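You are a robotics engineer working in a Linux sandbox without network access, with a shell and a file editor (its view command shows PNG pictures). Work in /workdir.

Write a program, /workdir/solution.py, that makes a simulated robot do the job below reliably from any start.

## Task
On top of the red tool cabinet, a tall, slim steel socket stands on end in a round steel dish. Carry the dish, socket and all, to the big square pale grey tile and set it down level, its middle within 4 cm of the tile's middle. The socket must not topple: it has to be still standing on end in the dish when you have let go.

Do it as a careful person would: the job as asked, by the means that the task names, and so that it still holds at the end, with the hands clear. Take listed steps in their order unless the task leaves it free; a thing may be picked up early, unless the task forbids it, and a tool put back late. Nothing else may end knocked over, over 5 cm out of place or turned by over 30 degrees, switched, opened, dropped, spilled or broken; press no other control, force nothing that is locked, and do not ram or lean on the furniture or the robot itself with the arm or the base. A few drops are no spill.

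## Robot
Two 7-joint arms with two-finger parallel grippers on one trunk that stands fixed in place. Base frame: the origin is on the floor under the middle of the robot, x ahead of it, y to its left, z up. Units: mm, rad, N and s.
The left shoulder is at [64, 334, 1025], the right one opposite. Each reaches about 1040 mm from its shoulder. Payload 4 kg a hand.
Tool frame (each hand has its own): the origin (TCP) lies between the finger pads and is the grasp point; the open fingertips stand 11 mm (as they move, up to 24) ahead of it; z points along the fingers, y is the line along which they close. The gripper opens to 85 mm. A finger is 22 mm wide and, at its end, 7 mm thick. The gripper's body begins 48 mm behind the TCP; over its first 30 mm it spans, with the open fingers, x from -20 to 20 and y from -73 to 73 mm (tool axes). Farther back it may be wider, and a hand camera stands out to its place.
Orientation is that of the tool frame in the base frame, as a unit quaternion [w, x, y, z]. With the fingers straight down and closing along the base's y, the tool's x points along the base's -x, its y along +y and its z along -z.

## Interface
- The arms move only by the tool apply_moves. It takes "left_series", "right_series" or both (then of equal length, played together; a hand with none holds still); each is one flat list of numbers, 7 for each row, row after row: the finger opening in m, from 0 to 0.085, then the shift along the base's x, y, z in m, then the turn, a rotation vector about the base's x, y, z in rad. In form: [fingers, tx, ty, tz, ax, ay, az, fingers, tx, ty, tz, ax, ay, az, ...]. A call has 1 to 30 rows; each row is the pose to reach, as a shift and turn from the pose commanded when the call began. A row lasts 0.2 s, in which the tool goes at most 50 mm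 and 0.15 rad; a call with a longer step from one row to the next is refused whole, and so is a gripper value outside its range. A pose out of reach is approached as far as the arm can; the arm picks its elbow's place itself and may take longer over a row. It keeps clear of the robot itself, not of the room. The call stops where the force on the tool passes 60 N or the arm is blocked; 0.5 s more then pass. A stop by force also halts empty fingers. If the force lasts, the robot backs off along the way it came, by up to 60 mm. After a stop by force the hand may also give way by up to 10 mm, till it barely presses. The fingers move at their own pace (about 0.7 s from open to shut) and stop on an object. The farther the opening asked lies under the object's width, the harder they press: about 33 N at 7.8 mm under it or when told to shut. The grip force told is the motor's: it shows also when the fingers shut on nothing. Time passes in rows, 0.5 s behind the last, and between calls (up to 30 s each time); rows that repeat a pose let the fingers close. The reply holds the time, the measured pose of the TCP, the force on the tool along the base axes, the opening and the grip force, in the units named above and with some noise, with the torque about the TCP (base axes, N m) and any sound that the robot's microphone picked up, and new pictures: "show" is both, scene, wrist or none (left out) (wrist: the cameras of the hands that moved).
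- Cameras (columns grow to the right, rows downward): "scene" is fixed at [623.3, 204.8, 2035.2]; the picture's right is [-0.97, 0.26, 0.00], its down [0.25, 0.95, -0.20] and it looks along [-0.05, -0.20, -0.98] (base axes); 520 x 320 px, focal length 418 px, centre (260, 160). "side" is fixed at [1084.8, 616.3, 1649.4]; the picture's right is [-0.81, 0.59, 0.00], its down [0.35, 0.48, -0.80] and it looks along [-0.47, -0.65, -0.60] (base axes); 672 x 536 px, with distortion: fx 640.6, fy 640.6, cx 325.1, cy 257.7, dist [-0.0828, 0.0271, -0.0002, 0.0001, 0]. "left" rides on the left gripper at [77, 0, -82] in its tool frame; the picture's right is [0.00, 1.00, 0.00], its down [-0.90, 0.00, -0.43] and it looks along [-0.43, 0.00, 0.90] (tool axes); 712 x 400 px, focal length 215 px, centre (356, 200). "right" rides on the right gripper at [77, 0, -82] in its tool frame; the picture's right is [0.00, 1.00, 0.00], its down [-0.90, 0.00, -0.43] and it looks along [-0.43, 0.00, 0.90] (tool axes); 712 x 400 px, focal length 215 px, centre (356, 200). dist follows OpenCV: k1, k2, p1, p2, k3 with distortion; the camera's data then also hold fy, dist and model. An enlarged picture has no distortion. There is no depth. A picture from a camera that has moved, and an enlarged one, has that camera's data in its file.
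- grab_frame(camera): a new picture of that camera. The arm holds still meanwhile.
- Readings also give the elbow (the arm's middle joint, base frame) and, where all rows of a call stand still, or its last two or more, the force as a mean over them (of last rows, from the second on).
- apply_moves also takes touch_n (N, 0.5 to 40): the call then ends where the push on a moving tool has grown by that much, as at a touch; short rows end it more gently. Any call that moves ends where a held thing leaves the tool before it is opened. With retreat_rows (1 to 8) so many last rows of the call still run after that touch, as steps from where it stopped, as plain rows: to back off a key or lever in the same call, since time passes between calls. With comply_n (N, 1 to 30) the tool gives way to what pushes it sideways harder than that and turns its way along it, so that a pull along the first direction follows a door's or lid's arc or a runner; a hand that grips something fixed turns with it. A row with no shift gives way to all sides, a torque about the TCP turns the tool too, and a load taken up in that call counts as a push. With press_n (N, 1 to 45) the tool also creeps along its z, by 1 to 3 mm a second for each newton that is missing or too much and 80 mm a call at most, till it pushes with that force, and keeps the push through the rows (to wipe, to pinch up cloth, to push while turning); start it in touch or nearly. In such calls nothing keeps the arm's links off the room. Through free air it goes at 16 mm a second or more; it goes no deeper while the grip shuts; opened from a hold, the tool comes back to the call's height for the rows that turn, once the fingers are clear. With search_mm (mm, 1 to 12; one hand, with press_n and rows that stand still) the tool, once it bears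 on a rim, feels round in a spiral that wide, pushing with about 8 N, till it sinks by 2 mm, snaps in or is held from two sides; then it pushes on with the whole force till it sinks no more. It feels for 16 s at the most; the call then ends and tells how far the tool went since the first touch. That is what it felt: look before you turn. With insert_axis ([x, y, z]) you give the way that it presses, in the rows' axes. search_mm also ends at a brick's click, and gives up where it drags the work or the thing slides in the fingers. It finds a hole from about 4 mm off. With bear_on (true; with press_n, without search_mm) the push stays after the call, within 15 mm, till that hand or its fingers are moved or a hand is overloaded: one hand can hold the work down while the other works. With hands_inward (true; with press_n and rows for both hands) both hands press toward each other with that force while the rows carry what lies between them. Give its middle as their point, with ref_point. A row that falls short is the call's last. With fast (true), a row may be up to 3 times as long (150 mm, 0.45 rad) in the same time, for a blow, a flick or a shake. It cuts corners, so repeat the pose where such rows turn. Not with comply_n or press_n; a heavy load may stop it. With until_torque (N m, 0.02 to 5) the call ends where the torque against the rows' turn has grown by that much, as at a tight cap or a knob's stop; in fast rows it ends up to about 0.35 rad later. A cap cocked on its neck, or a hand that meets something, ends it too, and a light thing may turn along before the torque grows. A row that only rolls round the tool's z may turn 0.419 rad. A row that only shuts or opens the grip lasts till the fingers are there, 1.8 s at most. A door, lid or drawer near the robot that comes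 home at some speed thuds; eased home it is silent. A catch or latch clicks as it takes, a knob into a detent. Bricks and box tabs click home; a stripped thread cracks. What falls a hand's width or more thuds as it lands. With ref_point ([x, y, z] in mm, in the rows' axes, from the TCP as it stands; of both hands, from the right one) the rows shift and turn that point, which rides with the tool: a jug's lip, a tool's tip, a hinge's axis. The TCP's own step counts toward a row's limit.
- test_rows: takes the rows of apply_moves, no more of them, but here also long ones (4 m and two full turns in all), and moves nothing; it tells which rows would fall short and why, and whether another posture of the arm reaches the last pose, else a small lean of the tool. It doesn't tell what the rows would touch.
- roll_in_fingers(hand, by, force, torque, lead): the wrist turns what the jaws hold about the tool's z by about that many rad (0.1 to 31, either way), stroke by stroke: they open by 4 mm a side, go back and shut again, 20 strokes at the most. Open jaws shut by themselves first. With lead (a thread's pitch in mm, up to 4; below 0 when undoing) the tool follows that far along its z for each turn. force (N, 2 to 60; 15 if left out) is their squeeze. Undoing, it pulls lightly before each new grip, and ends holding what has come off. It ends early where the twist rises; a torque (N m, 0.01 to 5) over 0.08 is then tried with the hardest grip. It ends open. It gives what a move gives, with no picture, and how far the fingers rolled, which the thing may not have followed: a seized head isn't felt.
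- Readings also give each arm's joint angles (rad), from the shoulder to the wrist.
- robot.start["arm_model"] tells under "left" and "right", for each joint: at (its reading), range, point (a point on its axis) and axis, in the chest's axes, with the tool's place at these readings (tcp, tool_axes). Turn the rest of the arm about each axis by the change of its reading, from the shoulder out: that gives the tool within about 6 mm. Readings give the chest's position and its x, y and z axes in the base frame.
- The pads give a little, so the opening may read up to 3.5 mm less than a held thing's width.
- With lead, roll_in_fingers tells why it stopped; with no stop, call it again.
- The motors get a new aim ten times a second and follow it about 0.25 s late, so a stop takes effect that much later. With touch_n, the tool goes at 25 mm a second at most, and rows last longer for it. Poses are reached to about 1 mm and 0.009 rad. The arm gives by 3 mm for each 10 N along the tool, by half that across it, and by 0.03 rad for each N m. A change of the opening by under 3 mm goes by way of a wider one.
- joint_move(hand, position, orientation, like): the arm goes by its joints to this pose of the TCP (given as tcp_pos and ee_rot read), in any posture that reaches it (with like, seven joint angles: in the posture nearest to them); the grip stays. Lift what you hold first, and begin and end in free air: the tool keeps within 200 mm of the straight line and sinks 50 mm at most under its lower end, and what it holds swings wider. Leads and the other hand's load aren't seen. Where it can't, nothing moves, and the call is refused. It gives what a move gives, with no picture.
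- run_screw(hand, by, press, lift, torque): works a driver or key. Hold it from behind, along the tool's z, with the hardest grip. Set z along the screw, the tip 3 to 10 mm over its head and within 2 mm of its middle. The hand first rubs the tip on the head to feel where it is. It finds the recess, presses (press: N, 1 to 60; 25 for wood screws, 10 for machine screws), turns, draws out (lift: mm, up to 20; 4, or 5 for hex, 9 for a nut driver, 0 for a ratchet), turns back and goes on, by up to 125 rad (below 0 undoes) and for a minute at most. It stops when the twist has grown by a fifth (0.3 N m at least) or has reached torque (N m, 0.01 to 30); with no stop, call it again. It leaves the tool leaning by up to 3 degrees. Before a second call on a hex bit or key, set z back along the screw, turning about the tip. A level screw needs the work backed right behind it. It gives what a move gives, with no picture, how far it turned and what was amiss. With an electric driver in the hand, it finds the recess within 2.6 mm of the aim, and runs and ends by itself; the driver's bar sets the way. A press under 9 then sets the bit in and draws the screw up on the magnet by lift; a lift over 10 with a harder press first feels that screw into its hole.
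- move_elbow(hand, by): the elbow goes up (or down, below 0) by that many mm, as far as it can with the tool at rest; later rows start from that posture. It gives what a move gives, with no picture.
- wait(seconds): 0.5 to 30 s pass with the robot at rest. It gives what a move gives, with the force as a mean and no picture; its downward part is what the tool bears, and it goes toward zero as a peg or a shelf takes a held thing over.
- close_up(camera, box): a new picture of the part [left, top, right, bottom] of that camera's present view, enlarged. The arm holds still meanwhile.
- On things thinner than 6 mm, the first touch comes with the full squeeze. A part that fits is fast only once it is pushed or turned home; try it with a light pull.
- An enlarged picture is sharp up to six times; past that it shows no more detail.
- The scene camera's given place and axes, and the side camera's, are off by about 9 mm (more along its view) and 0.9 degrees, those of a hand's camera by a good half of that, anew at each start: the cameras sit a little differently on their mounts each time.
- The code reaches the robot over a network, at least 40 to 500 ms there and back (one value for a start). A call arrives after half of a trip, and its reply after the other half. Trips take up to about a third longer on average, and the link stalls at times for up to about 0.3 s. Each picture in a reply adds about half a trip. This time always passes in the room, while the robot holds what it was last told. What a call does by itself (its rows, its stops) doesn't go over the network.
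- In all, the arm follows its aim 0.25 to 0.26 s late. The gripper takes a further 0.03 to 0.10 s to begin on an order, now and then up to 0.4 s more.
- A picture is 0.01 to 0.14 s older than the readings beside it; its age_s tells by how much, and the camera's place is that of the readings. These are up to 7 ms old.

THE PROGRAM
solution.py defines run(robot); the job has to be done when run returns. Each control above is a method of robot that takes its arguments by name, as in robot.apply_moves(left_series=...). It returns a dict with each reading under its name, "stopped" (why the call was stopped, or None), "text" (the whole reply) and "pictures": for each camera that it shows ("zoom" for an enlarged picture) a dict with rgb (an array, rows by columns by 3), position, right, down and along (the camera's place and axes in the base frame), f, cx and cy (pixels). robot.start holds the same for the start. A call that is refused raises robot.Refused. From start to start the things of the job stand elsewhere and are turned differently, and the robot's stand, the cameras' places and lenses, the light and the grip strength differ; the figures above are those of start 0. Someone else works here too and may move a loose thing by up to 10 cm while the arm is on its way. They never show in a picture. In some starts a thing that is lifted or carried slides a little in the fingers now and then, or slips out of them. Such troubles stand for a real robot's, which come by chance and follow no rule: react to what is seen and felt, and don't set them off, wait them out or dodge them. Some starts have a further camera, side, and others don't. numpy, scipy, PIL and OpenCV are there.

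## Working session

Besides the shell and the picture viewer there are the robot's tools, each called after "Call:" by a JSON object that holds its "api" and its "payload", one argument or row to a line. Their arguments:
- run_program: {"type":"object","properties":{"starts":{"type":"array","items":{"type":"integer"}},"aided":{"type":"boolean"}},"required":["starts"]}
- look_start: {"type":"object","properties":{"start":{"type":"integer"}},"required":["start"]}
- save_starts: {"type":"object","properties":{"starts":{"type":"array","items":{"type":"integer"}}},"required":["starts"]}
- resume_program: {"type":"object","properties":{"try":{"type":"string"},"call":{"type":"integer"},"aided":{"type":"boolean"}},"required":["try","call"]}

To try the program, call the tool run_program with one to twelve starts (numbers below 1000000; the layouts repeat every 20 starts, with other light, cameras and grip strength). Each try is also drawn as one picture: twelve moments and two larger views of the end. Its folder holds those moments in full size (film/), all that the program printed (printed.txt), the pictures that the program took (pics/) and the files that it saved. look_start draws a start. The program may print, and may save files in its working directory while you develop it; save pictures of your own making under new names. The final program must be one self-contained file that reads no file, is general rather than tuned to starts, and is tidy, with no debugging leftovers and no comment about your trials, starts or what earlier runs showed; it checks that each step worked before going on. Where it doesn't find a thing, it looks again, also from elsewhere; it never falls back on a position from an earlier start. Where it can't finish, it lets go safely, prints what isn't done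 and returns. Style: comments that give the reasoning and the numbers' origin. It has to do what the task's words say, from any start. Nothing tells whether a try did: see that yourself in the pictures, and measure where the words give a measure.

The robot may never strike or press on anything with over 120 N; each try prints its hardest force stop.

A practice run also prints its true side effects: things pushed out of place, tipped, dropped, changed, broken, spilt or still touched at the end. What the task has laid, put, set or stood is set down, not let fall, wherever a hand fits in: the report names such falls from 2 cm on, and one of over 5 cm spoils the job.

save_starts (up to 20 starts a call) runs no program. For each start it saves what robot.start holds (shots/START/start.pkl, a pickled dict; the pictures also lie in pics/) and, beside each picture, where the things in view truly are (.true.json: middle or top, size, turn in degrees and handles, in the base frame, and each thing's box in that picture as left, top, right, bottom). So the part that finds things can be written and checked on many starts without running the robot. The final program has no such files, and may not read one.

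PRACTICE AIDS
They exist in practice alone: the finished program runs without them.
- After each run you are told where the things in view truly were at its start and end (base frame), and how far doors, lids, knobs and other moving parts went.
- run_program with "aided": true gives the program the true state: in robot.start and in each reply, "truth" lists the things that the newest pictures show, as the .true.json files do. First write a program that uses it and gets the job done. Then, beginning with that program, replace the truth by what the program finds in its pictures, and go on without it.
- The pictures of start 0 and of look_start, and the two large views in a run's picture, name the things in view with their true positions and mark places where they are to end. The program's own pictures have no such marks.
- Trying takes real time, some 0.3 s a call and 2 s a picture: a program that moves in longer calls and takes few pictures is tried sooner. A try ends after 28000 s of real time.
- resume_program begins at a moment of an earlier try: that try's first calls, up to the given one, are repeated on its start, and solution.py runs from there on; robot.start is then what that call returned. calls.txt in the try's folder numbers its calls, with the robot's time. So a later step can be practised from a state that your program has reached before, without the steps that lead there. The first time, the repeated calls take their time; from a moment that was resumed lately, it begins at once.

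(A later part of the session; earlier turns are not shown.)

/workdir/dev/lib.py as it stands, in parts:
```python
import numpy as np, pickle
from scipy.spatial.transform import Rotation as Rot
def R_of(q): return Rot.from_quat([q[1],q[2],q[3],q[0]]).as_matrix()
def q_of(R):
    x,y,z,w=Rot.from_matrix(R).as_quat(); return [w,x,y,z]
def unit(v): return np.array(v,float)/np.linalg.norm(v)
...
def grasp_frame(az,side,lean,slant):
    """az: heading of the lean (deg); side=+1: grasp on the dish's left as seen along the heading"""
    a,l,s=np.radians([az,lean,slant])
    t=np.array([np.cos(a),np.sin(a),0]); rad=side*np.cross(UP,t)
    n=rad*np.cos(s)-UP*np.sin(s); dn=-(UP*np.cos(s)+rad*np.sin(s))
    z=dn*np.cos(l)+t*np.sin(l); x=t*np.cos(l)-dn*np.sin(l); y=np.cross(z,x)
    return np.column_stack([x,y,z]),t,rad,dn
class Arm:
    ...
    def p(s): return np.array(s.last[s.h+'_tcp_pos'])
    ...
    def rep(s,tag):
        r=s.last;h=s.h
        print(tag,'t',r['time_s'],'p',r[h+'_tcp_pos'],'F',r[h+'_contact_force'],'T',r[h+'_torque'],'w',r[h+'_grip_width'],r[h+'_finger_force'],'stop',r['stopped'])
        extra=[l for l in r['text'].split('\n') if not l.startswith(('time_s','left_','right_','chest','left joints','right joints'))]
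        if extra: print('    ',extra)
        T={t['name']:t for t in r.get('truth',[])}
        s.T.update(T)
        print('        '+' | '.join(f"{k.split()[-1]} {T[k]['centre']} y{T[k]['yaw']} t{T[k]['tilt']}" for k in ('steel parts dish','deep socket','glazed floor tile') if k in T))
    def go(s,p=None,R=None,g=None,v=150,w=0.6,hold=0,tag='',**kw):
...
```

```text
truly, at the end (base frame, mm): steel parts dish middle [733.0, 180.0, 981.0], turned -90.0 degrees; glazed floor tile middle [743.0, -179.0, 964.0], turned -103.0 degrees; vice jaw middle [440.0, 690.0, 1010.0], slid to 0.0 (shut 0.0, open 80.0); vice screw bar middle [365.0, 690.0, 986.0], turned to 0.0 degrees (shut 0.0, open 200.0)
truly, parts that move: vice screw bar turns from 0 (shut) to 200 (open) degrees: 0 at the start, 0 to 0 on the way, 0 at the end; vice jaw slides from 0 (shut) to 80 (open) mm: 0 at the start, 0 to 0 on the way, 0 at the end
.0, 180.0, 981.0] y-90.0 t0 | tile [743.0, -179.0, 964.0] y-103.0 t0
carry t 17.2 p [373.5, 421.3, 1193.2] F [-0.3, -0.2, 0.6] T [0.0, 0.01, 0.03] w 0.2 26.2 stop None
     ['left hand out of reach, approached as far as the arm can: row 1 (row 1: joint 6, 7 at its end (1 is at the shoulder); short by 7.0 mm and 0.105 rad)']
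        dish [733.0, 180.0, 981.0] y-90.0 t0 | tile [743.0, -179.0, 964.0] y-103.0 t0
carry t 18.3 p [373.5, 421.2, 1193.2] F [0.1, -0.4, -0.3] T [0.01, 0.02, -0.01] w 0.2 25.8 stop None
     ['left hand out of reach, approached as far as the arm can: row 1 (row 1: joint 6, 7 at its end (1 is at the shoulder); short by 9.0 mm and 0.105 rad)']
        dish [733.0, 180.0, 981.0] y-90.0 t0 | tile [743.0, -179.0, 964.0] y-103.0 t0
carry t 19.4 p [373.7, 421.3, 1192.3] F [1.0, -0.2, 0.1] T [0.02, 0.01, 0.03] w 0.2 25.9 stop None
     ['left hand out of reach, approached as far as the arm can: row 1 (row 1: joint 6, 7 at its end (1 is at the shoulder); short by 12.0 mm and 0.087 rad)']
        dish [733.0, 180.0, 981.0] y-90.0 t0 | tile [743.0, -179.0, 964.0] y-103.0 t0
carry t 20.5 p [373.9, 419.8, 1191.1] F [-0.8, 0.7, 0.2] T [0.01, -0.01, 0.01] w 0.2 25.6 stop None
     ['left hand out of reach, approached as far as the arm can: row 1 (row 1: joint 6, 7 at its end (1 is at the shoulder); short by 24.0 mm and 0.087 rad)']
        dish [733.0, 180.0, 981.0] y-90.0 t0 | tile [743.0, -179.0, 964.0] y-103.0 t0
lower t 21.6 p [374.3, 418.5, 1190.1] F [-0.2, 0.3, -0.7] T [0.01, 0.01, 0.03] w 0.2 25.6 stop None
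     ['left hand out of reach, approached as far as the arm can: row 1 (row 1: joint 6, 7 at its end (1 is at the shoulder); short by 26.0 mm and 0.087 rad)']
        dish [733.0, 180.0, 981.0] y-90.0 t0 | tile [743.0, -179.0, 964.0] y-103.0 t0
o10 t 23.5 p [374.3, 418.4, 1189.4] F [-0.1, -0.1, 0.0] T [-0.01, 0.01, 0.0] w 10.0 0.1 stop None
        dish [733.0, 180.0, 981.0] y-90.0 t0 | tile [743.0, -179.0, 964.0] y-103.0 t0
o40 t 25.4 p [374.3, 418.4, 1189.4] F [0.0, -0.6, -0.2] T [0.0, 0.03, 0.0] w 40.2 0.0 stop None
        dish [733.0, 180.0, 981.0] y-90.0 t0 | tile [743.0, -179.0, 964.0] y-103.0 t0
up t 26.8 p [373.1, 420.0, 1192.7] F [0.8, -0.4, -0.1] T [-0.04, -0.01, -0.01] w 40.2 0.0 stop None
     ['left hand out of reach, approached as far as the arm can: row 2 (row 2: joint 6, 7 at its end (1 is at the shoulder); short by 14.0 mm and 0.0 rad)']
        dish [733.0, 180.0, 981.0] y-90.0 t0 | tile [743.0, -179.0, 964.0] y-103.0 t0

start 7: the program ran to its end; ended at 22 s after 16 calls; force stops 0; side effects: none; picture: runs/004_start7/film.png
truly, at the start (base frame, mm): steel parts dish middle [699.0, 180.0, 981.0], turned -90.0 degrees; glazed floor tile middle [720.0, -132.0, 964.0], turned 176.0 degrees; vice screw bar middle [365.0, 690.0, 986.0], turned to 0.0 degrees (shut 0.0, open 200.0); vice jaw middle [440.0, 690.0, 1010.0], slid to 0.0 (shut 0.0, open 80.0)
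truly, at the end (base frame, mm): steel parts dish middle [699.0, 180.0, 981.0], turned -90.0 degrees; glazed floor tile middle [720.0, -132.0, 964.0], turned 176.0 degrees; vice jaw middle [440.0, 690.0, 1010.0], slid to 0.0 (shut 0.0, open 80.0); vice screw bar middle [365.0, 690.0, 986.0], turned to 0.0 degrees (shut 0.0, open 200.0)
truly, parts that move: vice screw bar turns from 0 (shut) to 200 (open) degrees: 0 at the start, 0 to 0 on the way, 0 at the end; vice jaw slides from 0 (shut) to 80 (open) mm: 0 at the start, 0 to 0 on the way, 0 at the end
     dish [699.0, 180.0, 981.0] y-90.0 t0 | tile [720.0, -132.0, 964.0] y176.0 t0
carry t 14.4 p [368.4, 430.5, 1207.9] F [0.8, 0.0, -0.3] T [0.0, 0.0, 0.01] w 0.0 22.2 stop None
     ['left hand out of reach, approached as far as the arm can: row 1 (row 1: joint 6, 7 at its end (1 is at the shoulder); short by 7.0 mm and 0.105 rad)']
        dish [699.0, 180.0, 981.0] y-90.0 t0 | tile [720.0, -132.0, 964.0] y176.0 t0
carry t 15.1 p [368.8, 430.6, 1206.9] F [0.4, 0.2, 0.9] T [-0.01, 0.01, 0.02] w 0.0 22.0 stop None
     ['left hand out of reach, approached as far as the arm can: row 1 (row 1: joint 6, 7 at its end (1 is at the shoulder); short by 10.0 mm and 0.105 rad)']
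        dish [699.0, 180.0, 981.0] y-90.0 t0 | tile [720.0, -132.0, 964.0] y176.0 t0
carry t 15.9 p [368.5, 429.5, 1205.6] F [0.2, -0.7, -0.4] T [0.0, 0.01, -0.01] w 0.0 22.2 stop None
     ['left hand out of reach, approached as far as the arm can: row 1 (row 1: joint 6, 7 at its end (1 is at the shoulder); short by 11.0 mm and 0.087 rad)']
        dish [699.0, 180.0, 981.0] y-90.0 t0 | tile [720.0, -132.0, 964.0] y176.0 t0
carry t 16.7 p [368.5, 429.6, 1204.7] F [0.8, 0.2, 0.5] T [-0.03, -0.01, 0.01] w 0.0 22.2 stop None
     ['left hand out of reach, approached as far as the arm can: row 1 (row 1: joint 6, 7 at its end (1 is at the shoulder); short by 21.0 mm and 0.087 rad)']
        dish [699.0, 180.0, 981.0] y-90.0 t0 | tile [720.0, -132.0, 964.0] y176.0 t0
lower t 17.5 p [369.3, 428.2, 1203.8] F [0.0, -0.3, 0.3] T [0.03, -0.01, 0.0] w 0.0 22.5 stop None
     ['left hand out of reach, approached as far as the arm can: row 1 (row 1: joint 6, 7 at its end (1 is at the shoulder); short by 23.0 mm and 0.087 rad)']
        dish [699.0, 180.0, 981.0] y-90.0 t0 | tile [720.0, -132.0, 964.0] y176.0 t0
o10 t 18.9 p [369.3, 428.3, 1203.8] F [-0.1, 0.7, -0.3] T [0.0, 0.0, -0.03] w 9.9 0.0 stop None
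        dish [699.0, 180.0, 981.0] y-90.0 t0 | tile [720.0, -132.0, 964.0] y176.0 t0
o40 t 20.5 p [369.3, 428.3, 1203.9] F [-0.7, -0.1, 0.5] T [-0.02, 0.03, -0.02] w 40.3 0.1 stop None
        dish [699.0, 180.0, 981.0] y-90.0 t0 | tile [720.0, -132.0, 964.0] y176.0 t0
up t 21.4 p [367.9, 429.3, 1206.9] F [0.2, -0.1, 0.5] T [0.01, -0.01, 0.0] w 40.3 0.0 stop None
     ['left hand out of reach, approached as far as the arm can: row 2 (row 2: joint 6, 7 at its end (1 is at the shoulder); short by 13.0 mm and 0.0 rad)']
        dish [699.0, 180.0, 981.0] y-90.0 t0 | tile [720.0, -132.0, 964.0] y176.0 t0

start 8: the program ran to its end; ended at 42 s after 16 calls; force stops 0; side effects: none; picture: runs/004_start8/film.png
truly, at the start (base frame, mm): steel parts dish middle [660.0, 130.0, 981.0], turned -90.0 degrees; glazed floor tile middle [662.0, -161.0, 964.0], turned -15.0 degrees; deep socket middle [660.0, 130.0, 1011.0], turned -90.0 degrees; top tool cabinet drawer middle [594.0, -100.0, 852.0], slid to 0.0 (shut 0.0, open 375.0)
truly, at the end (base frame, mm): steel parts dish middle [665.0, -158.0, 990.0], turned -87.0 degrees; glazed floor tile middle [662.0, -161.0, 964.0], turned -15.0 degrees; deep socket middle [666.0, -157.0, 1020.0], turned -86.0 degrees; top tool cabinet drawer middle [594.0, -100.0, 852.0], slid to 0.0 (shut 0.0, open 375.0); wood offcut middle [880.0, 100.0, 970.0], turned -90.0 degrees; second tool cabinet drawer middle [594.0, -100.0, 726.0], slid to 0.0 (shut 0.0, open 375.0)
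truly, parts that move: top tool cabinet drawer slides from 0 (shut) to 375 (open) mm: 0 at the start, 0 to 0 on the way, 0 at the end; vice jaw slides from 0 (shut) to 80 (open) mm: 0 at the start, 0 to 0 on the way, 0 at the end; vice screw bar turns from 0 (shut) to 200 (open) degrees: 0 at the start, 0 to 0 on the way, 0 at the end; second tool cabinet drawer slides from 0 (shut) to 375 (open) mm: 0 at the start, 0 to 0 on the way, 0 at the end; third tool cabinet drawer slides from 0 (shut) to 375 (open) mm: 0 at the start, 0 to 0 on the way, 0 at the end
20.4 stop None
        dish [662.0, 131.0, 998.0] y-87.0 t2 | socket [663.0, 130.0, 1028.0] y-86.0 t2 | tile [662.0, -161.0, 964.0] y-15.0 t0
carry t 22.0 p [641.5, 144.4, 1023.2] F [0.0, 0.6, -4.2] T [0.29, 0.08, 0.03] w 3.3 20.5 stop None
        dish [663.0, 75.0, 998.0] y-87.0 t2 | socket [665.0, 75.0, 1028.0] y-86.0 t2 | tile [662.0, -161.0, 964.0] y-15.0 t0
carry t 24.9 p [642.1, 84.1, 1024.1] F [0.0, 0.1, -3.6] T [0.3, 0.1, 0.03] w 3.3 20.7 stop None
        dish [664.0, 15.0, 999.0] y-87.0 t2 | socket [665.0, 15.0, 1029.0] y-86.0 t2 | tile [662.0, -161.0, 964.0] y-15.0 t0
carry t 27.7 p [642.7, 26.4, 1024.0] F [0.6, 0.5, -3.1] T [0.28, 0.07, -0.02] w 3.3 20.0 stop None
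        dish [665.0, -43.0, 998.0] y-87.0 t2 | socket [666.0, -43.0, 1028.0] y-86.0 t2 | tile [662.0, -161.0, 964.0] y-15.0 t0
carry t 30.5 p [642.6, -30.3, 1024.2] F [0.6, 0.0, -3.4] T [0.26, 0.08, 0.01] w 3.3 20.6 stop None
        dish [665.0, -99.0, 998.0] y-87.0 t2 | socket [666.0, -100.0, 1028.0] y-86.0 t2 | tile [662.0, -161.0, 964.0] y-15.0 t0
carry t 33.4 p [642.5, -90.0, 1024.3] F [0.2, 0.2, -3.6] T [0.29, 0.09, 0.02] w 3.3 20.8 stop None
        dish [665.0, -159.0, 999.0] y-87.0 t2 | socket [666.0, -160.0, 1029.0] y-86.0 t2 | tile [662.0, -161.0, 964.0] y-15.0 t0
lower t 35.7 p [642.7, -88.0, 1013.7] F [0.6, -1.6, -2.6] T [0.11, 0.0, 0.0] w 3.3 19.8 stop stopped in row 7 (left hand): the force on the tool changed by as much as was asked; the commanded pose now lies on the row's line, as far along as the tool got
     ["stopped in row 7 (left hand): the force on the tool changed by as much as was asked; the commanded pose now lies on the row's line, as far along as the tool got"]
        dish [665.0, -158.0, 990.0] y-87.0 t0 | socket [666.0, -157.0, 1020.0] y-86.0 t0 | tile [662.0, -161.0, 964.0] y-15.0 t0
o10 t 37.5 p [642.8, -88.1, 1014.0] F [-1.0, 0.3, -0.2] T [0.0, 0.0, 0.03] w 10.0 0.1 stop None
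        dish [665.0, -158.0, 990.0] y-87.0 t0 | socket [666.0, -157.0, 1020.0] y-86.0 t0 | tile [662.0, -161.0, 964.0] y-15.0 t0
o40 t 39.3 p [642.8, -88.2, 1014.1] F [-0.5, 0.1, -0.9] T [-0.01, -0.01, -0.02] w 40.1 0.1 stop None
        dish [665.0, -158.0, 990.0] y-87.0 t0 | socket [666.0, -157.0, 1020.0] y-86.0 t0 | tile [662.0, -161.0, 964.0] y-15.0 t0
up t 41.7 p [643.2, -89.3, 1094.6] F [0.2, -0.1, 0.7] T [-0.01, 0.0, 0.0] w 40.1 0.0 stop None
        dish [665.0, -158.0, 990.0] y-87.0 t0 | socket [666.0, -157.0, 1020.0] y-86.0 t0 | tile [662.0, -161.0, 964.0] y-15.0 t0

start 9: the program ran to its end; ended at 21 s after 16 calls; force stops 0; side effects: none; picture: runs/004_start9/film.png
truly, at the start (base frame, mm): steel parts dish middle [610.0, 180.0, 981.0], turned -90.0 degrees; glazed floor tile middle [691.0, -226.0, 964.0], turned -178.0 degrees; vice jaw middle [340.0, 690.0, 1010.0], slid to 0.0 (shut 0.0, open 80.0); vice screw bar middle [265.0, 690.0, 986.0], turned to 0.0 degrees (shut 0.0, open 200.0); top tool cabinet drawer middle [544.0, -50.0, 852.0], slid to 0.0 (shut 0.0, open 375.0)
truly, at the end (base frame, mm): steel parts dish middle [610.0, 180.0, 981.0], turned -90.0 degrees; glazed floor tile middle [691.0, -226.0, 964.0], turned -178.0 degrees; vice jaw middle [340.0, 690.0, 1010.0], slid to 0.0 (shut 0.0, open 80.0); vice screw bar middle [265.0, 690.0, 986.0], turned to 0.0 degrees (shut 0.0, open 200.0); deep socket middle [610.0, 180.0, 1011.0], turned -90.0 degrees; top tool cabinet drawer middle [544.0, -50.0, 852.0], slid to 0.0 (shut 0.0, open 375.0)
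truly, parts that move: vice jaw slides from 0 (shut) to 80 (open) mm: 0 at the start, 0 to 0 on the way, 0 at the end; vice screw bar turns from 0 (shut) to 200 (open) degrees: 0 at the start, 0 to 0 on the way, 0 at the end; top tool cabinet drawer slides from 0 (shut) to 375 (open) mm: 0 at the start, 0 to 0 on the way, 0 at the end
[610.0, 180.0, 981.0] y-90.0 t0 | socket [610.0, 180.0, 1011.0] y-90.0 t0 | tile [691.0, -226.0, 964.0] y-178.0 t0
carry t 14.8 p [375.5, 418.5, 1191.6] F [0.1, 0.7, -0.1] T [0.0, 0.01, 0.01] w 0.1 20.6 stop None
     ['left hand out of reach, approached as far as the arm can: row 1 (row 1: joint 6, 7 at its end (1 is at the shoulder); short by 10.0 mm and 0.105 rad)']
        dish [610.0, 180.0, 981.0] y-90.0 t0 | socket [610.0, 180.0, 1011.0] y-90.0 t0 | tile [691.0, -226.0, 964.0] y-178.0 t0
carry t 15.6 p [375.4, 418.5, 1190.7] F [0.1, 0.7, 0.4] T [0.01, -0.02, 0.02] w 0.1 20.0 stop None
     ['left hand out of reach, approached as far as the arm can: row 1 (row 1: joint 6, 7 at its end (1 is at the shoulder); short by 12.0 mm and 0.087 rad)']
        dish [610.0, 180.0, 981.0] y-90.0 t0 | socket [610.0, 180.0, 1011.0] y-90.0 t0 | tile [691.0, -226.0, 964.0] y-178.0 t0
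carry t 16.4 p [375.5, 417.3, 1189.5] F [-0.6, -0.5, -0.3] T [-0.01, 0.02, -0.01] w 0.1 20.5 stop None
     ['left hand out of reach, approached as far as the arm can: row 1 (row 1: joint 6, 7 at its end (1 is at the shoulder); short by 24.0 mm and 0.087 rad)']
        dish [610.0, 180.0, 981.0] y-90.0 t0 | socket [610.0, 180.0, 1011.0] y-90.0 t0 | tile [691.0, -226.0, 964.0] y-178.0 t0
lower t 17.3 p [376.1, 416.5, 1188.5] F [0.1, 0.1, 0.3] T [0.02, 0.01, -0.03] w 0.1 20.3 stop None
     ['left hand out of reach, approached as far as the arm can: row 1 (row 1: joint 6, 7 at its end (1 is at the shoulder); short by 24.0 mm and 0.087 rad)']
        dish [610.0, 180.0, 981.0] y-90.0 t0 | socket [610.0, 180.0, 1011.0] y-90.0 t0 | tile [691.0, -226.0, 964.0] y-178.0 t0
o10 t 18.8 p [375.9, 416.5, 1188.4] F [0.5, 0.5, -0.5] T [-0.02, -0.01, -0.04] w 10.0 0.1 stop None
        dish [610.0, 180.0, 981.0] y-90.0 t0 | socket [610.0, 180.0, 1011.0] y-90.0 t0 | tile [691.0, -226.0, 964.0] y-178.0 t0
o40 t 20.2 p [375.9, 416.5, 1188.4] F [-0.3, 0.2, -0.5] T [0.02, -0.01, 0.02] w 39.8 0.0 stop None
        dish [610.0, 180.0, 981.0] y-90.0 t0 | socket [610.0, 180.0, 1011.0] y-90.0 t0 | tile [691.0, -226.0, 964.0] y-178.0 t0
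up t 21.2 p [375.1, 417.4, 1190.9] F [-0.3, 0.2, -0.2] T [-0.03, 0.0, -0.02] w 39.8 0.1 stop None
     ['left hand out of reach, approached as far as the arm can: row 2 (row 2: joint 6, 7 at its end (1 is at the shoulder); short by 12.0 mm and 0.0 rad)']
        dish [610.0, 180.0, 981.0] y-90.0 t0 | socket [610.0, 180.0, 1011.0] y-90.0 t0 | tile [691.0, -226.0, 964.0] y-178.0 t0

start 10: the program ran to its end; ended at 40 s after 16 calls; force stops 0; side effects: none; picture: runs/004_start10/film.png
truly, at the start (base frame, mm): steel parts dish middle [684.0, 180.0, 981.0], turned -90.0 degrees; glazed floor tile middle [705.0, -142.0, 964.0], turned 39.0 degrees; deep socket middle [684.0, 180.0, 1011.0], turned -90.0 degrees
truly, at the end (base frame, mm): steel parts dish middle [708.0, -139.0, 990.0], turned -87.0 degrees; glazed floor tile middle [705.0, -142.0, 964.0], turned 39.0 degrees; deep socket middle [708.0, -139.0, 1020.0], turned -87.0 degrees; top tool cabinet drawer middle [594.0, -50.0, 852.0], slid to 0.0 (shut 0.0, open 375.0); wood offcut middle [900.0, 150.0, 970.0], turned -90.0 degrees; second tool cabinet drawer middle [594.0, -50.0, 726.0], slid to 0.0 (shut 0.0, open 375.0)
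truly, parts that move: vice jaw slides from 0 (shut) to 80 (open) mm: 0 at the start, 0 to 0 on the way, 0 at the end; top tool cabinet drawer slides from 0 (shut) to 375 (open) mm: 0 at the start, 0 to 0 on the way, 0 at the end; second tool cabinet drawer slides from 0 (shut) to 375 (open) mm: 0 at the start, 0 to 0 on the way, 0 at the end; third tool cabinet drawer slides from 0 (shut) to 375 (open) mm: 0 at the start, 0 to 0 on the way, 0 at the end
w 2.9 38.3 stop None
        dish [687.0, 181.0, 999.0] y-87.0 t1 | socket [687.0, 181.0, 1029.0] y-87.0 t1 | tile [705.0, -142.0, 964.0] y39.0 t0
carry t 20.7 p [667.3, 187.5, 1023.3] F [0.3, -0.3, -4.9] T [0.27, 0.08, 0.0] w 2.9 38.3 stop None
        dish [690.0, 118.0, 999.0] y-87.0 t0 | socket [690.0, 118.0, 1029.0] y-87.0 t0 | tile [705.0, -142.0, 964.0] y39.0 t0
carry t 23.6 p [673.0, 122.3, 1022.8] F [-0.4, 0.0, -3.6] T [0.32, 0.11, -0.02] w 2.9 38.9 stop None
        dish [696.0, 53.0, 999.0] y-87.0 t0 | socket [696.0, 53.0, 1029.0] y-87.0 t0 | tile [705.0, -142.0, 964.0] y39.0 t0
carry t 26.4 p [676.4, 59.5, 1022.9] F [0.2, 0.4, -4.4] T [0.27, 0.07, 0.02] w 2.9 39.1 stop None
        dish [699.0, -10.0, 999.0] y-87.0 t1 | socket [699.0, -10.0, 1029.0] y-87.0 t1 | tile [705.0, -142.0, 964.0] y39.0 t0
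carry t 29.3 p [680.7, -7.3, 1023.7] F [0.1, 0.9, -4.1] T [0.3, 0.09, 0.05] w 2.9 38.4 stop None
        dish [703.0, -77.0, 1000.0] y-87.0 t0 | socket [704.0, -77.0, 1030.0] y-87.0 t0 | tile [705.0, -142.0, 964.0] y39.0 t0
carry t 32.1 p [686.8, -69.0, 1023.4] F [0.2, -0.2, -4.1] T [0.32, 0.11, 0.02] w 2.9 38.8 stop None
        dish [709.0, -138.0, 1000.0] y-87.0 t0 | socket [710.0, -138.0, 1030.0] y-87.0 t0 | tile [705.0, -142.0, 964.0] y39.0 t0
lower t 34.5 p [685.5, -69.6, 1013.3] F [1.0, 0.7, -2.3] T [0.26, 0.05, 0.01] w 2.9 38.6 stop stopped in row 8 (left hand): the force on the tool changed by as much as was asked; the commanded pose now lies on the row's line, as far along as the tool got
     ["stopped in row 8 (left hand): the force on the tool changed by as much as was asked; the commanded pose now lies on the row's line, as far along as the tool got"]
        dish [708.0, -139.0, 990.0] y-87.0 t0 | socket [708.0, -139.0, 1020.0] y-87.0 t0 | tile [705.0, -142.0, 964.0] y39.0 t0
o10 t 36.0 p [685.8, -69.3, 1012.8] F [1.1, 0.8, 0.1] T [0.01, 0.02, 0.0] w 10.0 0.1 stop None
        dish [708.0, -139.0, 990.0] y-87.0 t0 | socket [708.0, -139.0, 1020.0] y-87.0 t0 | tile [705.0, -142.0, 964.0] y39.0 t0
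o40 t 37.6 p [685.8, -69.3, 1012.8] F [0.0, 0.3, 0.6] T [-0.02, -0.01, 0.0] w 40.0 0.1 stop None
        dish [708.0, -139.0, 990.0] y-87.0 t0 | socket [708.0, -139.0, 1020.0] y-87.0 t0 | tile [705.0, -142.0, 964.0] y39.0 t0
up t 39.7 p [685.6, -68.3, 1093.5] F [0.0, -0.7, -0.8] T [0.02, 0.04, 0.01] w 40.0 0.1 stop None
        dish [708.0, -139.0, 990.0] y-87.0 t0 | socket [708.0, -139.0, 1020.0] y-87.0 t0 | tile [705.0, -142.0, 964.0] y39.0 t0

start 11: the program ran to its end; ended at 24 s after 16 calls; force stops 0; side effects: none; picture: runs/004_start11/film.png
truly, at the start (base frame, mm): steel parts dish middle [630.0, 176.0, 981.0], turned -90.0 degrees; glazed floor tile middle [734.0, -214.0, 964.0], turned 104.0 degrees; vice jaw middle [390.0, 640.0, 1010.0], slid to 0.0 (shut 0.0, open 80.0); vice screw bar middle [315.0, 640.0, 986.0], turned to 0.0 degrees (shut 0.0, open 200.0)
truly, at the end (base frame, mm): steel parts dish middle [630.0, 176.0, 981.0], turned -90.0 degrees; glazed floor tile middle [734.0, -214.0, 964.0], turned 104.0 degrees; vice jaw middle [390.0, 640.0, 1010.0], slid to 0.0 (shut 0.0, open 80.0); vice screw bar middle [315.0, 640.0, 986.0], turned to 0.0 degrees (shut 0.0, open 200.0); deep socket middle [630.0, 176.0, 1011.0], turned -90.0 degrees
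truly, parts that move: vice jaw slides from 0 (shut) to 80 (open) mm: 0 at the start, 0 to 0 on the way, 0 at the end; vice screw bar turns from 0 (shut) to 200 (open) degrees: 0 at the start, 0 to 0 on the way, 0 at the end
   dish [630.0, 176.0, 981.0] y-90.0 t0 | socket [630.0, 176.0, 1011.0] y-90.0 t0 | tile [734.0, -214.0, 964.0] y104.0 t0
carry t 16.0 p [375.2, 419.1, 1191.9] F [0.7, -0.4, -0.8] T [0.01, -0.01, 0.02] w 0.0 18.0 stop None
     ['left hand out of reach, approached as far as the arm can: row 1 (row 1: joint 6, 7 at its end (1 is at the shoulder); short by 10.0 mm and 0.087 rad)']
        dish [630.0, 176.0, 981.0] y-90.0 t0 | socket [630.0, 176.0, 1011.0] y-90.0 t0 | tile [734.0, -214.0, 964.0] y104.0 t0
carry t 17.1 p [375.1, 419.4, 1190.7] F [-0.2, -0.4, -0.7] T [0.02, -0.05, 0.04] w 0.0 17.7 stop None
     ['left hand out of reach, approached as far as the arm can: row 2 (row 2: joint 6, 7 at its end (1 is at the shoulder); short by 5.0 mm and 0.035 rad)']
        dish [630.0, 176.0, 981.0] y-90.0 t0 | socket [630.0, 176.0, 1011.0] y-90.0 t0 | tile [734.0, -214.0, 964.0] y104.0 t0
carry t 18.2 p [375.3, 417.3, 1189.7] F [-0.6, 0.7, 0.1] T [-0.01, 0.0, -0.01] w 0.0 17.7 stop None
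     ['left hand out of reach, approached as far as the arm can: row 2 (row 2: joint 6, 7 at its end (1 is at the shoulder); short by 8.0 mm and 0.035 rad)']
        dish [630.0, 176.0, 981.0] y-90.0 t0 | socket [630.0, 176.0, 1011.0] y-90.0 t0 | tile [734.0, -214.0, 964.0] y104.0 t0
lower t 19.3 p [375.4, 416.2, 1187.8] F [-0.7, 0.0, 0.5] T [-0.03, -0.02, -0.05] w 0.0 18.3 stop None
     ['left hand out of reach, approached as far as the arm can: row 2 (row 2: joint 6, 7 at its end (1 is at the shoulder); short by 8.0 mm and 0.035 rad)']
        dish [630.0, 176.0, 981.0] y-90.0 t0 | socket [630.0, 176.0, 1011.0] y-90.0 t0 | tile [734.0, -214.0, 964.0] y104.0 t0
o10 t 20.8 p [375.3, 416.3, 1187.8] F [0.8, 0.1, 0.1] T [0.01, 0.04, -0.03] w 10.0 0.2 stop None
        dish [630.0, 176.0, 981.0] y-90.0 t0 | socket [630.0, 176.0, 1011.0] y-90.0 t0 | tile [734.0, -214.0, 964.0] y104.0 t0
o40 t 22.3 p [375.3, 416.3, 1187.8] F [0.0, -0.4, 0.3] T [-0.01, 0.04, -0.01] w 39.9 0.0 stop None
        dish [630.0, 176.0, 981.0] y-90.0 t0 | socket [630.0, 176.0, 1011.0] y-90.0 t0 | tile [734.0, -214.0, 964.0] y104.0 t0
up t 23.4 p [375.3, 417.3, 1190.3] F [-0.3, -0.7, -0.3] T [0.01, 0.01, 0.02] w 39.9 0.0 stop None
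     ['left hand out of reach, approached as far as the arm can: row 2 (row 2: joint 6, 7 at its end (1 is at the shoulder); short by 13.0 mm and 0.0 rad)']
        dish [630.0, 176.0, 981.0] y-90.0 t0 | socket [630.0, 176.0, 1011.0] y-90.0 t0 | tile [734.0, -214.0, 964.0] y104.0 t0
```

```bash
cd /workdir; python3 -c "
import pickle, numpy as np
for i in range(20):
    s=pickle.load(open(f'shots/{i}/start.pkl','rb'))
    print(i,s['left_joint angles'],s['left_elbow'],s['left_ee_rot'],s['right_joint angles'])
for i in (0,2,4,5,8,10):
    L=pickle.load(open(f'runs/004_start{i}/log.pkl','rb'))
    print(i,open(f'runs/004_start{i}/printed.txt').readline().strip())
    for k in (0,1,3,11): print('   ',L[k]['left_joint angles'],L[k]['left_elbow'])
"; grep -v '^  ' runs/004_start5/printed.txt | head -9 | cut -c1-150;  grep -A1 -E '^(down|c10|c0|lift20)' runs/004_start{0,5}/printed.txt -h | cut -c1-170
```

```text
0 [0.845, -0.012, 0.346, 1.361, 0.003, 1.792, 2.642] [62.2, 337.7, 1447.3] [0.0, 0.0, 1.0, 0.0] [0.552, 0.159, -0.082, 1.096, 0.014, 1.888, 2.513]
1 [-0.396, 0.099, 0.389, 1.248, -0.038, 1.801, -2.368] [95.7, 351.3, 1443.8] [0.0, 0.0, 1.0, 0.0] [0.508, 0.068, -0.051, 1.279, 0.003, 1.794, 2.583]
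2 [0.585, 0.161, -0.056, 1.173, 0.009, 1.81, 2.503] [120.4, 297.3, 1439.0] [0.0, 0.0, 1.0, 0.0] [0.572, 0.096, -0.007, 1.246, 0.0, 1.798, 2.562]
3 [-0.353, 0.101, 0.531, 1.251, -0.052, 1.801, -2.274] [101.3, 352.5, 1441.6] [0.0, 0.0, 1.0, 0.0] [0.614, 0.166, -0.026, 1.166, 0.003, 1.81, 2.503]
4 [-1.251, 0.241, -1.724, 1.351, 0.246, 1.822, 2.726] [76.9, 422.9, 1433.3] [0.0, 0.0, 1.0, 0.0] [0.698, 0.316, -0.058, 0.876, 0.019, 1.951, 2.396]
5 [0.557, 0.127, -0.04, 1.131, 0.005, 1.885, 2.546] [109.5, 304.2, 1439.1] [0.0, 0.0, 1.0, 0.0] [0.525, 0.108, -0.073, 1.234, 0.009, 1.799, 2.545]
6 [-0.204, 0.105, 0.654, 1.255, -0.066, 1.803, -2.3] [105.1, 347.5, 1442.6] [0.0, 0.0, 1.0, 0.0] [0.527, 0.038, -0.002, 1.311, 0.0, 1.792, 2.611]
7 [-0.827, 0.131, -0.044, 1.091, 0.005, 1.92, -2.356] [92.1, 375.4, 1442.0] [0.0, 0.0, 1.0, 0.0] [0.579, 0.105, -0.009, 1.237, 0.002, 1.799, 2.553]
8 [0.496, 0.04, -0.038, 1.309, 0.002, 1.792, 2.609] [74.6, 329.1, 1446.2] [0.0, 0.0, 1.0, 0.0] [0.534, 0.127, -0.082, 1.213, 0.01, 1.803, 2.527]
9 [-0.297, 0.101, 0.501, 1.251, -0.049, 1.801, -2.358] [103.0, 347.7, 1442.7] [0.0, 0.0, 1.0, 0.0] [0.532, 0.093, -0.037, 1.178, 0.003, 1.871, 2.574]
10 [0.503, 0.007, 0.0, 1.344, 0.0, 1.792, 2.639] [65.8, 332.5, 1447.0] [0.0, 0.0, 1.0, 0.0] [0.541, 0.086, -0.019, 1.194, 0.002, 1.864, 2.581]
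11 [-0.283, 0.101, 0.525, 1.251, -0.052, 1.801, -2.347] [100.6, 349.6, 1441.1] [0.0, 0.0, 1.0, 0.0] [0.698, -0.019, 0.208, 1.368, 0.003, 1.792, 2.651]
12 [0.803, -0.028, 0.325, 1.276, 0.009, 1.892, 2.667] [56.8, 338.0, 1445.4] [0.0, 0.0, 1.0, 0.0] [0.576, 0.194, -0.089, 1.037, 0.017, 1.911, 2.485]
13 [-0.578, 0.099, 0.316, 1.246, -0.031, 1.799, -2.258] [95.1, 357.0, 1442.8] [0.0, 0.0, 1.0, 0.0] [0.548, 0.079, -0.017, 1.267, 0.002, 1.796, 2.576]
14 [0.696, -0.021, 0.204, 1.37, 0.005, 1.792, 2.653] [58.7, 336.9, 1442.3] [0.0, 0.001, 1.0, 0.0] [0.567, 0.091, -0.007, 1.253, 0.0, 1.798, 2.566]
15 [0.803, -0.005, 0.302, 1.354, 0.002, 1.792, 2.641] [63.9, 333.4, 1446.2] [0.0, 0.0, 1.0, 0.0] [0.543, 0.145, -0.091, 1.192, 0.014, 1.806, 2.51]
16 [-0.497, 0.101, 0.452, 1.25, -0.045, 1.801, -2.203] [95.6, 357.0, 1441.3] [0.0, 0.0, 1.0, 0.0] [0.628, 0.194, -0.04, 1.131, 0.007, 1.817, 2.477]
17 [1.223, -0.122, 0.67, 1.438, 0.077, 1.799, 2.602] [50.4, 379.3, 1442.8] [0.0, 0.0, 1.0, 0.0] [0.658, 0.236, -0.045, 1.077, 0.01, 1.829, 2.442]
18 [0.52, 0.075, -0.045, 1.271, 0.003, 1.796, 2.578] [90.6, 317.0, 1443.2] [0.0, 0.0, 1.0, 0.0] [0.527, 0.038, -0.003, 1.311, 0.0, 1.792, 2.611]
19 [-0.286, 0.101, 0.503, 1.251, -0.051, 1.801, -2.367] [102.3, 348.6, 1442.7] [0.0, 0.0, 1.0, 0.0] [0.641, -0.012, 0.148, 1.361, 0.002, 1.792, 2.649]
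0 plan 661.9455028834088 20 25
    [0.56, 0.131, 0.583, 1.276, -0.072, 1.759, 1.225] [111.6, 305.4, 1443.8]
    [0.518, 0.457, 0.89, 1.374, -0.714, 1.044, 0.04] [229.0, 243.5, 1401.5]
    [0.475, 0.525, 0.792, 1.599, -0.881, 0.799, 0.251] [255.0, 239.1, 1385.0]
    [0.942, 0.815, 0.948, 1.084, -0.723, 0.972, -0.538] [251.6, 84.7, 1307.4]
2 plan 661.8694823573743 10 25
    [0.309, 0.122, 0.279, 1.271, -0.038, 1.756, 1.18] [113.4, 321.7, 1441.8]
    [0.412, 0.035, 0.258, 1.784, -0.234, 0.81, -0.286] [78.7, 327.9, 1443.7]
    [0.363, 0.141, 0.218, 2.018, -0.401, 0.489, -0.101] [117.6, 313.8, 1439.0]
    [0.89, 0.707, 0.361, 1.086, -0.164, 0.84, -0.85] [236.5, 119.7, 1340.7]
4 plan 618.0264506632957 25 25
    [-0.648, 0.232, -0.981, 1.237, 0.194, 1.775, 0.935] [128.5, 391.7, 1435.6]
    [-0.611, 0.236, -0.614, 1.602, 0.01, 0.806, -0.464] [135.1, 390.2, 1433.5]
    [-0.562, 0.323, -0.56, 1.829, 0.059, 0.501, -0.49] [164.3, 403.6, 1424.6]
    [0.253, 0.593, -0.298, 1.29, 0.438, 0.778, -1.21] [286.1, 276.7, 1376.6]
5 plan 659.9224700770407 10 25
    [0.304, 0.124, 0.272, 1.272, -0.033, 1.754, 1.18] [111.8, 318.5, 1441.5]
    [0.38, 0.173, 0.45, 1.641, -0.431, 0.892, -0.01] [130.3, 308.3, 1435.7]
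    [0.307, 0.274, 0.367, 1.859, -0.616, 0.609, 0.202] [171.4, 301.7, 1428.6]
    [1.012, 0.721, 0.548, 1.096, -0.307, 0.862, -0.801] [214.0, 95.5, 1338.9]
8 plan 647.5079370229037 15 25
    [0.269, 0.119, 0.232, 1.274, -0.028, 1.752, 1.178] [112.3, 320.6, 1441.7]
    [0.468, 0.309, 0.438, 1.473, -0.365, 0.874, -0.265] [178.6, 274.2, 1426.9]
    [0.408, 0.391, 0.347, 1.686, -0.48, 0.59, -0.127] [210.0, 269.3, 1412.5]
    [0.97, 0.684, 0.552, 1.164, -0.283, 0.829, -0.827] [216.3, 114.6, 1347.4]
10 plan 666.7835359853934 15 25
    [0.281, 0.127, 0.248, 1.258, -0.035, 1.761, 1.176] [113.5, 319.9, 1442.2]
    [0.363, 0.363, 0.48, 1.405, -0.469, 0.939, -0.103] [207.5, 282.3, 1415.7]
    [0.3, 0.435, 0.382, 1.623, -0.595, 0.668, 0.063] [232.4, 284.7, 1406.8]
    [0.883, 0.747, 0.581, 1.054, -0.38, 0.885, -0.723] [246.1, 111.7, 1329.7]
plan 659.9224700770407 10 25
turn t 3.8 p [420.7, 300.3, 1188.5] F [-0.1, 0.5, -0.4] T [-0.01, 0.05, -0.03] w 85.2 0.0 stop None
hover t 7.1 p [583.5, 254.0, 1104.8] F [-0.7, 0.6, 1.4] T [0.07, -0.01, 0.01] w 40.4 0.1 stop None
hover2 t 8.1 p [584.5, 254.5, 1054.0] F [0.0, 0.5, 0.5] T [0.01, 0.04, -0.02] w 40.4 0.0 stop None
down t 10.9 p [586.5, 251.3, 1002.8] F [0.2, -0.7, 0.0] T [0.04, 0.03, 0.02] w 40.4 0.1 stop None
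c10 t 12.1 p [586.4, 251.3, 1002.8] F [-0.3, 0.2, -0.1] T [-0.04, -0.02, 0.0] w 9.2 0.1 stop None
c0 t 13.8 p [585.6, 250.5, 1002.8] F [-1.9, -1.7, 0.5] T [0.05, 0.01, -0.12] w 5.4 33.7 stop None
lift20 t 16.6 p [585.7, 252.2, 1022.7] F [0.5, -0.2, -4.9] T [0.32, 0.11, 0.0] w 5.4 33.1 stop None
carry t 19.6 p [593.6, 174.3, 1022.6] F [1.0, 1.2, -4.2] T [0.31, 0.07, -0.03] w 5.4 33.3 stop None
down t 12.2 p [681.0, 300.4, 1003.1] F [1.0, 0.4, -0.1] T [-0.01, 0.03, -0.04] w 40.5 0.0 stop None
        dish [707.0, 230.0, 981.0] y-90.0 t0 | socket [707.0, 230.0, 1011.0] y-90.0 t0 | tile [740.0, -80.0, 964.0] y119.0 t0
c10 t 13.8 p [681.0, 300.1, 1004.4] F [0.6, -1.3, 0.8] T [-0.02, 0.03, -0.03] w 8.9 0.7 stop None
        dish [707.0, 230.0, 981.0] y-90.0 t0 | socket [707.0, 230.0, 1011.0] y-90.0 t0 | tile [740.0, -80.0, 964.0] y119.0 t0
c0 t 15.8 p [681.0, 300.3, 1004.2] F [-2.2, -2.3, 0.1] T [0.07, 0.01, -0.09] w 3.4 27.9 stop None
        dish [712.0, 234.0, 982.0] y-85.0 t2 | socket [716.0, 237.0, 1012.0] y-81.0 t2 | tile [740.0, -80.0, 964.0] y119.0 t0
lift20 t 18.9 p [681.7, 300.6, 1023.8] F [-0.1, 0.0, -4.3] T [0.24, 0.16, -0.02] w 3.4 28.8 stop None
        dish [713.0, 234.0, 1002.0] y-84.0 t1 | socket [716.0, 237.0, 1031.0] y-81.0 t1 | tile [740.0, -80.0, 964.0] y119.0 t0
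--
down t 10.9 p [586.5, 251.3, 1002.8] F [0.2, -0.7, 0.0] T [0.04, 0.03, 0.02] w 40.4 0.1 stop None
        dish [598.0, 180.0, 981.0] y-90.0 t0 | socket [598.0, 180.0, 1011.0] y-90.0 t0 | tile [638.0, -210.0, 964.0] y-90.0 t0
c10 t 12.1 p [586.4, 251.3, 1002.8] F [-0.3, 0.2, -0.1] T [-0.04, -0.02, 0.0] w 9.2 0.1 stop None
        dish [598.0, 180.0, 981.0] y-90.0 t0 | socket [598.0, 180.0, 1011.0] y-90.0 t0 | tile [638.0, -210.0, 964.0] y-90.0 t0
c0 t 13.8 p [585.6, 250.5, 1002.8] F [-1.9, -1.7, 0.5] T [0.05, 0.01, -0.12] w 5.4 33.7 stop None
        dish [602.0, 180.0, 982.0] y-86.0 t2 | socket [609.0, 181.0, 1012.0] y-80.0 t2 | tile [638.0, -210.0, 964.0] y-90.0 t0
lift20 t 16.6 p [585.7, 252.2, 1022.7] F [0.5, -0.2, -4.9] T [0.32, 0.11, 0.0] w 5.4 33.1 stop None
        dish [602.0, 182.0, 1001.0] y-86.0 t1 | socket [610.0, 183.0, 1031.0] y-80.0 t1 | tile [638.0, -210.0, 964.0] y-90.0 t0
```

```bash
cd /workdir; python3 - <<'EOF'
s=open('dev/lib.py').read()
s=s.replace("import numpy as np, pickle\n","import numpy as np, pickle\n_f=open('trace.txt','w')\ndef print(*a): _f.write(' '.join(map(str,a))+'\\n'); _f.flush()\n")
s+='''
    def fingers(s,ws,tag='',**kw):
        rows=[]
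        for w in ws: rows+=[w/1000,0,0,0,0,0,0]
        s.g=ws[-1]
        s.last=s.robot.apply_moves(**{s.h+'_series':[float(x) for x in rows]},**kw); s.log.append(s.last); s.rep(tag)
        return s.last
Rz=lambda a:Rot.from_euler('z',a,degrees=True).as_matrix()
def pose(d,az,lean,slant=20,depth=10,side=1):
    R,t,rad,dn=grasp_frame(az,side,lean,slant)
    l=np.radians(lean)
    low=24*np.cos(l)+11*np.sin(l); ahead=24*np.sin(l)-11*np.cos(l)
    return np.array(d)+rad*69+[0,0,-14]+dn*(depth-low)-t*ahead,R
def turn(A):
    j7=A.last[A.h+'_joint angles'][6]
    A.go([420,300,1190],Rz(120*np.sign(j7))@A.R,tag='turn')
'''
open('dev/lib.py','w').write(s)
EOF
cat > dev/exp1.py <<'EOF'
def run(robot):
    A=Arm(robot,'left')
    out=open('out.txt','w')
    D=lambda:A.T['steel parts dish']; S=lambda:A.T['deep socket']
    dish=lambda:np.r_[D()['centre'][:2],1002.]
    tile=np.r_[A.T['glazed floor tile']['centre'][:2],969.]
    turn(A)
    A.go([520,60,1130],grasp_frame(0,1,0,0)[0],show='both')
    for lean,slant in [(0,0),(25,20)]:
      for g in (0,20,40):
        R=grasp_frame(0,1,lean,slant)[0]
        A.go(tile+[-40,40,45],R,g=g,hold=4)
        A.go(A.p+[0,0,-40],v=7,touch_n=2,tag='touch')
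        out.write(f'lean {lean} slant {slant} g {g}: tcp above {A.p[2]-969:.1f} F {A.last["left_contact_force"]}\n')
        A.go(A.p+[0,0,30])
    A.go(A.p+[0,0,100])
    A.go(pose(dish(),10,25)[0]+[0,0,100],pose(dish(),10,25)[1],g=30,show='both')
    for off in (0,5,10,15,20):
      for name,seq in [('direct',[[10,10],[0,0,0]]),('steps',[[12,12],[9,9],[6,6],[3,3],[0,0,0]]),('ramp',[[12,12],list(np.arange(11.5,-0.1,-0.5))+[0,0]])]:
        az=(D()['yaw']+90+off+5)%25.714-5
        P,R=pose(dish(),az,25)
        A.go(P+[0,0,35],R,g=30); A.go(P,R,v=40,touch_n=3)
        d0,s0,y0,t0=np.array(D()['centre']),np.array(S()['centre']),D()['yaw'],A.last['time_s']
        ws=[]
        for q in seq:
            A.fingers(q,tag=name); ws.append((A.last['left_grip_width'],A.last['left_finger_force']))
        d1,s1=np.array(D()['centre']),np.array(S()['centre'])
        line=f"off {off} {name}: dt {A.last['time_s']-t0:.1f} dish {d1-d0} yaw {D()['yaw']-y0} tilt {D()['tilt']} sock {(s1-d1)-(s0-d0)} w {ws} T {A.last['left_torque']}"
        z=A.p[2]
        A.go(A.p+[0,0,12],v=15,hold=2,tag='lift')
        out.write(line+f" | lifted dz {D()['centre'][2]-981-(A.p[2]-z):.1f} tilt {D()['tilt']}\n"); out.flush()
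        back=np.r_[np.clip(np.array([598,180])-D()['centre'][:2],-15,15),0]
        A.go(A.p+back,v=20)
        A.go(A.p+[0,0,-14],v=10,touch_n=3)
        A.fingers([10,10]); A.fingers([30,30]); A.go(A.p+[0,0,35])
EOF
cat dev/lib.py dev/exp1.py > solution.py
```

```text
(no output)
```

Call:
{"api": "run_program", "payload": {
  "starts": [5],
  "aided": true
}}

```text
start 5: the program ran to its end; ended at 314 s after 187 calls; force stops 0; side effects: none; picture: runs/005_start5/film.png
truly, at the start (base frame, mm): steel parts dish middle [598.0, 180.0, 981.0], turned -90.0 degrees; glazed floor tile middle [638.0, -210.0, 964.0], turned -90.0 degrees; deep socket middle [598.0, 180.0, 1011.0], turned -90.0 degrees; top tool cabinet drawer middle [594.0, -50.0, 852.0], slid to 0.0 (shut 0.0, open 375.0)
truly, at the end (base frame, mm): steel parts dish middle [598.0, 180.0, 981.0], turned -34.0 degrees; glazed floor tile middle [638.0, -210.0, 964.0], turned -90.0 degrees; deep socket middle [610.0, 191.0, 1011.0], turned -19.0 degrees; wood offcut middle [818.0, 150.0, 970.0], turned -90.0 degrees; top tool cabinet drawer middle [594.0, -50.0, 852.0], slid to 0.0 (shut 0.0, open 375.0); second tool cabinet drawer middle [594.0, -50.0, 726.0], slid to 0.0 (shut 0.0, open 375.0)
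truly, parts that move: top tool cabinet drawer slides from 0 (shut) to 375 (open) mm: 0 at the start, 0 to 0 on the way, 0 at the end; vice jaw slides from 0 (shut) to 80 (open) mm: 0 at the start, 0 to 0 on the way, 0 at the end; second tool cabinet drawer slides from 0 (shut) to 375 (open) mm: 0 at the start, 0 to 0 on the way, 0 at the end; third tool cabinet drawer slides from 0 (shut) to 375 (open) mm: 0 at the start, 0 to 0 on the way, 0 at the end
```

```bash
cd /workdir; cat runs/005_start5/out.txt
```

```text
lean 0 slant 0 g 0: tcp above 48.3 F [0.2, 0.5, 0.7]
lean 0 slant 0 g 20: tcp above 35.3 F [0.4, -0.4, -0.1]
lean 0 slant 0 g 40: tcp above 22.9 F [0.3, 1.0, 0.3]
lean 25 slant 20 g 0: tcp above 26.2 F [-0.5, 0.5, 1.7]
lean 25 slant 20 g 20: tcp above 30.0 F [-1.4, -0.3, -0.4]
lean 25 slant 20 g 40: tcp above 32.2 F [0.1, 0.6, 0.9]
off 0 direct: dt 2.7 dish [4. 2. 1.] yaw 4.0 tilt 2 sock [2. 1. 0.] w [(10.3, 1.7), (5.2, 33.1)] T [0.09, -0.02, -0.14] | lifted dz 0.8 tilt 2
off 0 steps: dt 6.7 dish [4. 1. 1.] yaw 4.0 tilt 2 sock [1. 2. 0.] w [(12.0, 0.1), (8.7, 1.1), (6.7, 1.5), (5.5, 34.2), (5.5, 33.6)] T [0.12, 0.01, -0.1] | lifted dz 0.5 tilt 2
off 0 ramp: dt 8.0 dish [4. 1. 1.] yaw 5.0 tilt 2 sock [0. 1. 0.] w [(12.1, 0.1), (5.2, 30.3)] T [0.07, 0.04, -0.1] | lifted dz 0.9 tilt 2
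off 5 direct: dt 2.5 dish [3. 0. 1.] yaw 3.0 tilt 1 sock [1. 1. 0.] w [(10.0, 0.1), (5.3, 33.8)] T [0.05, -0.03, -0.15] | lifted dz 1.4 tilt 2
off 5 steps: dt 6.1 dish [4. 3. 2.] yaw 5.0 tilt 2 sock [-1.  3.  0.] w [(12.4, 1.3), (9.0, 1.9), (6.4, 1.7), (5.3, 34.2), (5.3, 33.8)] T [-0.01, -0.13, -0.12] | lifted dz 0.7 tilt 2
off 5 ramp: dt 8.6 dish [4. 2. 1.] yaw 4.0 tilt 2 sock [0. 1. 0.] w [(12.1, 1.1), (5.6, 33.5)] T [-0.05, -0.05, -0.1] | lifted dz 1.0 tilt 2
off 10 direct: dt 2.5 dish [2. 2. 1.] yaw 3.0 tilt 1 sock [0. 1. 0.] w [(10.4, 1.0), (5.5, 33.2)] T [0.02, -0.02, -0.14] | lifted dz -1.6 tilt 1
off 10 steps: dt 6.8 dish [4. 3. 1.] yaw 4.0 tilt 1 sock [0. 1. 0.] w [(11.9, 0.3), (9.6, 1.3), (6.1, 2.0), (5.4, 32.9), (5.4, 33.1)] T [0.04, -0.07, -0.03] | lifted dz -0.6 tilt 1
off 10 ramp: dt 8.6 dish [3. 2. 1.] yaw 3.0 tilt 2 sock [3. 2. 0.] w [(12.3, 0.1), (4.7, 32.9)] T [0.05, -0.03, -0.12] | lifted dz -4.3 tilt 3
off 15 direct: dt 2.6 dish [2. 1. 0.] yaw 4.0 tilt 1 sock [0. 0. 0.] w [(9.8, 0.0), (4.2, 32.0)] T [0.0, -0.09, -0.16] | lifted dz -3.5 tilt 3
off 15 steps: dt 6.2 dish [2. 0. 1.] yaw 2.0 tilt 1 sock [0. 1. 0.] w [(12.0, 0.1), (8.8, 0.4), (6.4, 1.0), (2.9, 30.8), (2.9, 30.1)] T [-0.03, -0.02, -0.1] | lifted dz -1.4 tilt 1
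off 15 ramp: dt 8.9 dish [2. 0. 0.] yaw 2.0 tilt 0 sock [0. 1. 0.] w [(12.0, 0.1), (3.4, 31.0)] T [0.08, -0.04, -0.16] | lifted dz -2.2 tilt 1
off 20 direct: dt 2.7 dish [5. 1. 2.] yaw 6.0 tilt 2 sock [ 8.  4. -1.] w [(10.0, 0.1), (2.9, 30.4)] T [0.0, -0.02, -0.11] | lifted dz 1.1 tilt 2
off 20 steps: dt 5.7 dish [5. 2. 2.] yaw 5.0 tilt 2 sock [ 0.  1. -1.] w [(12.0, 0.0), (9.1, 0.1), (5.5, 1.3), (3.5, 31.3), (3.5, 31.0)] T [0.08, 0.01, -0.14] | lifted dz 1.2 tilt 2
off 20 ramp: dt 8.0 dish [4. 3. 1.] yaw 5.0 tilt 2 sock [1. 3. 0.] w [(12.0, 0.0), (3.5, 31.4)] T [0.0, -0.07, -0.11] | lifted dz 1.0 tilt 1
```

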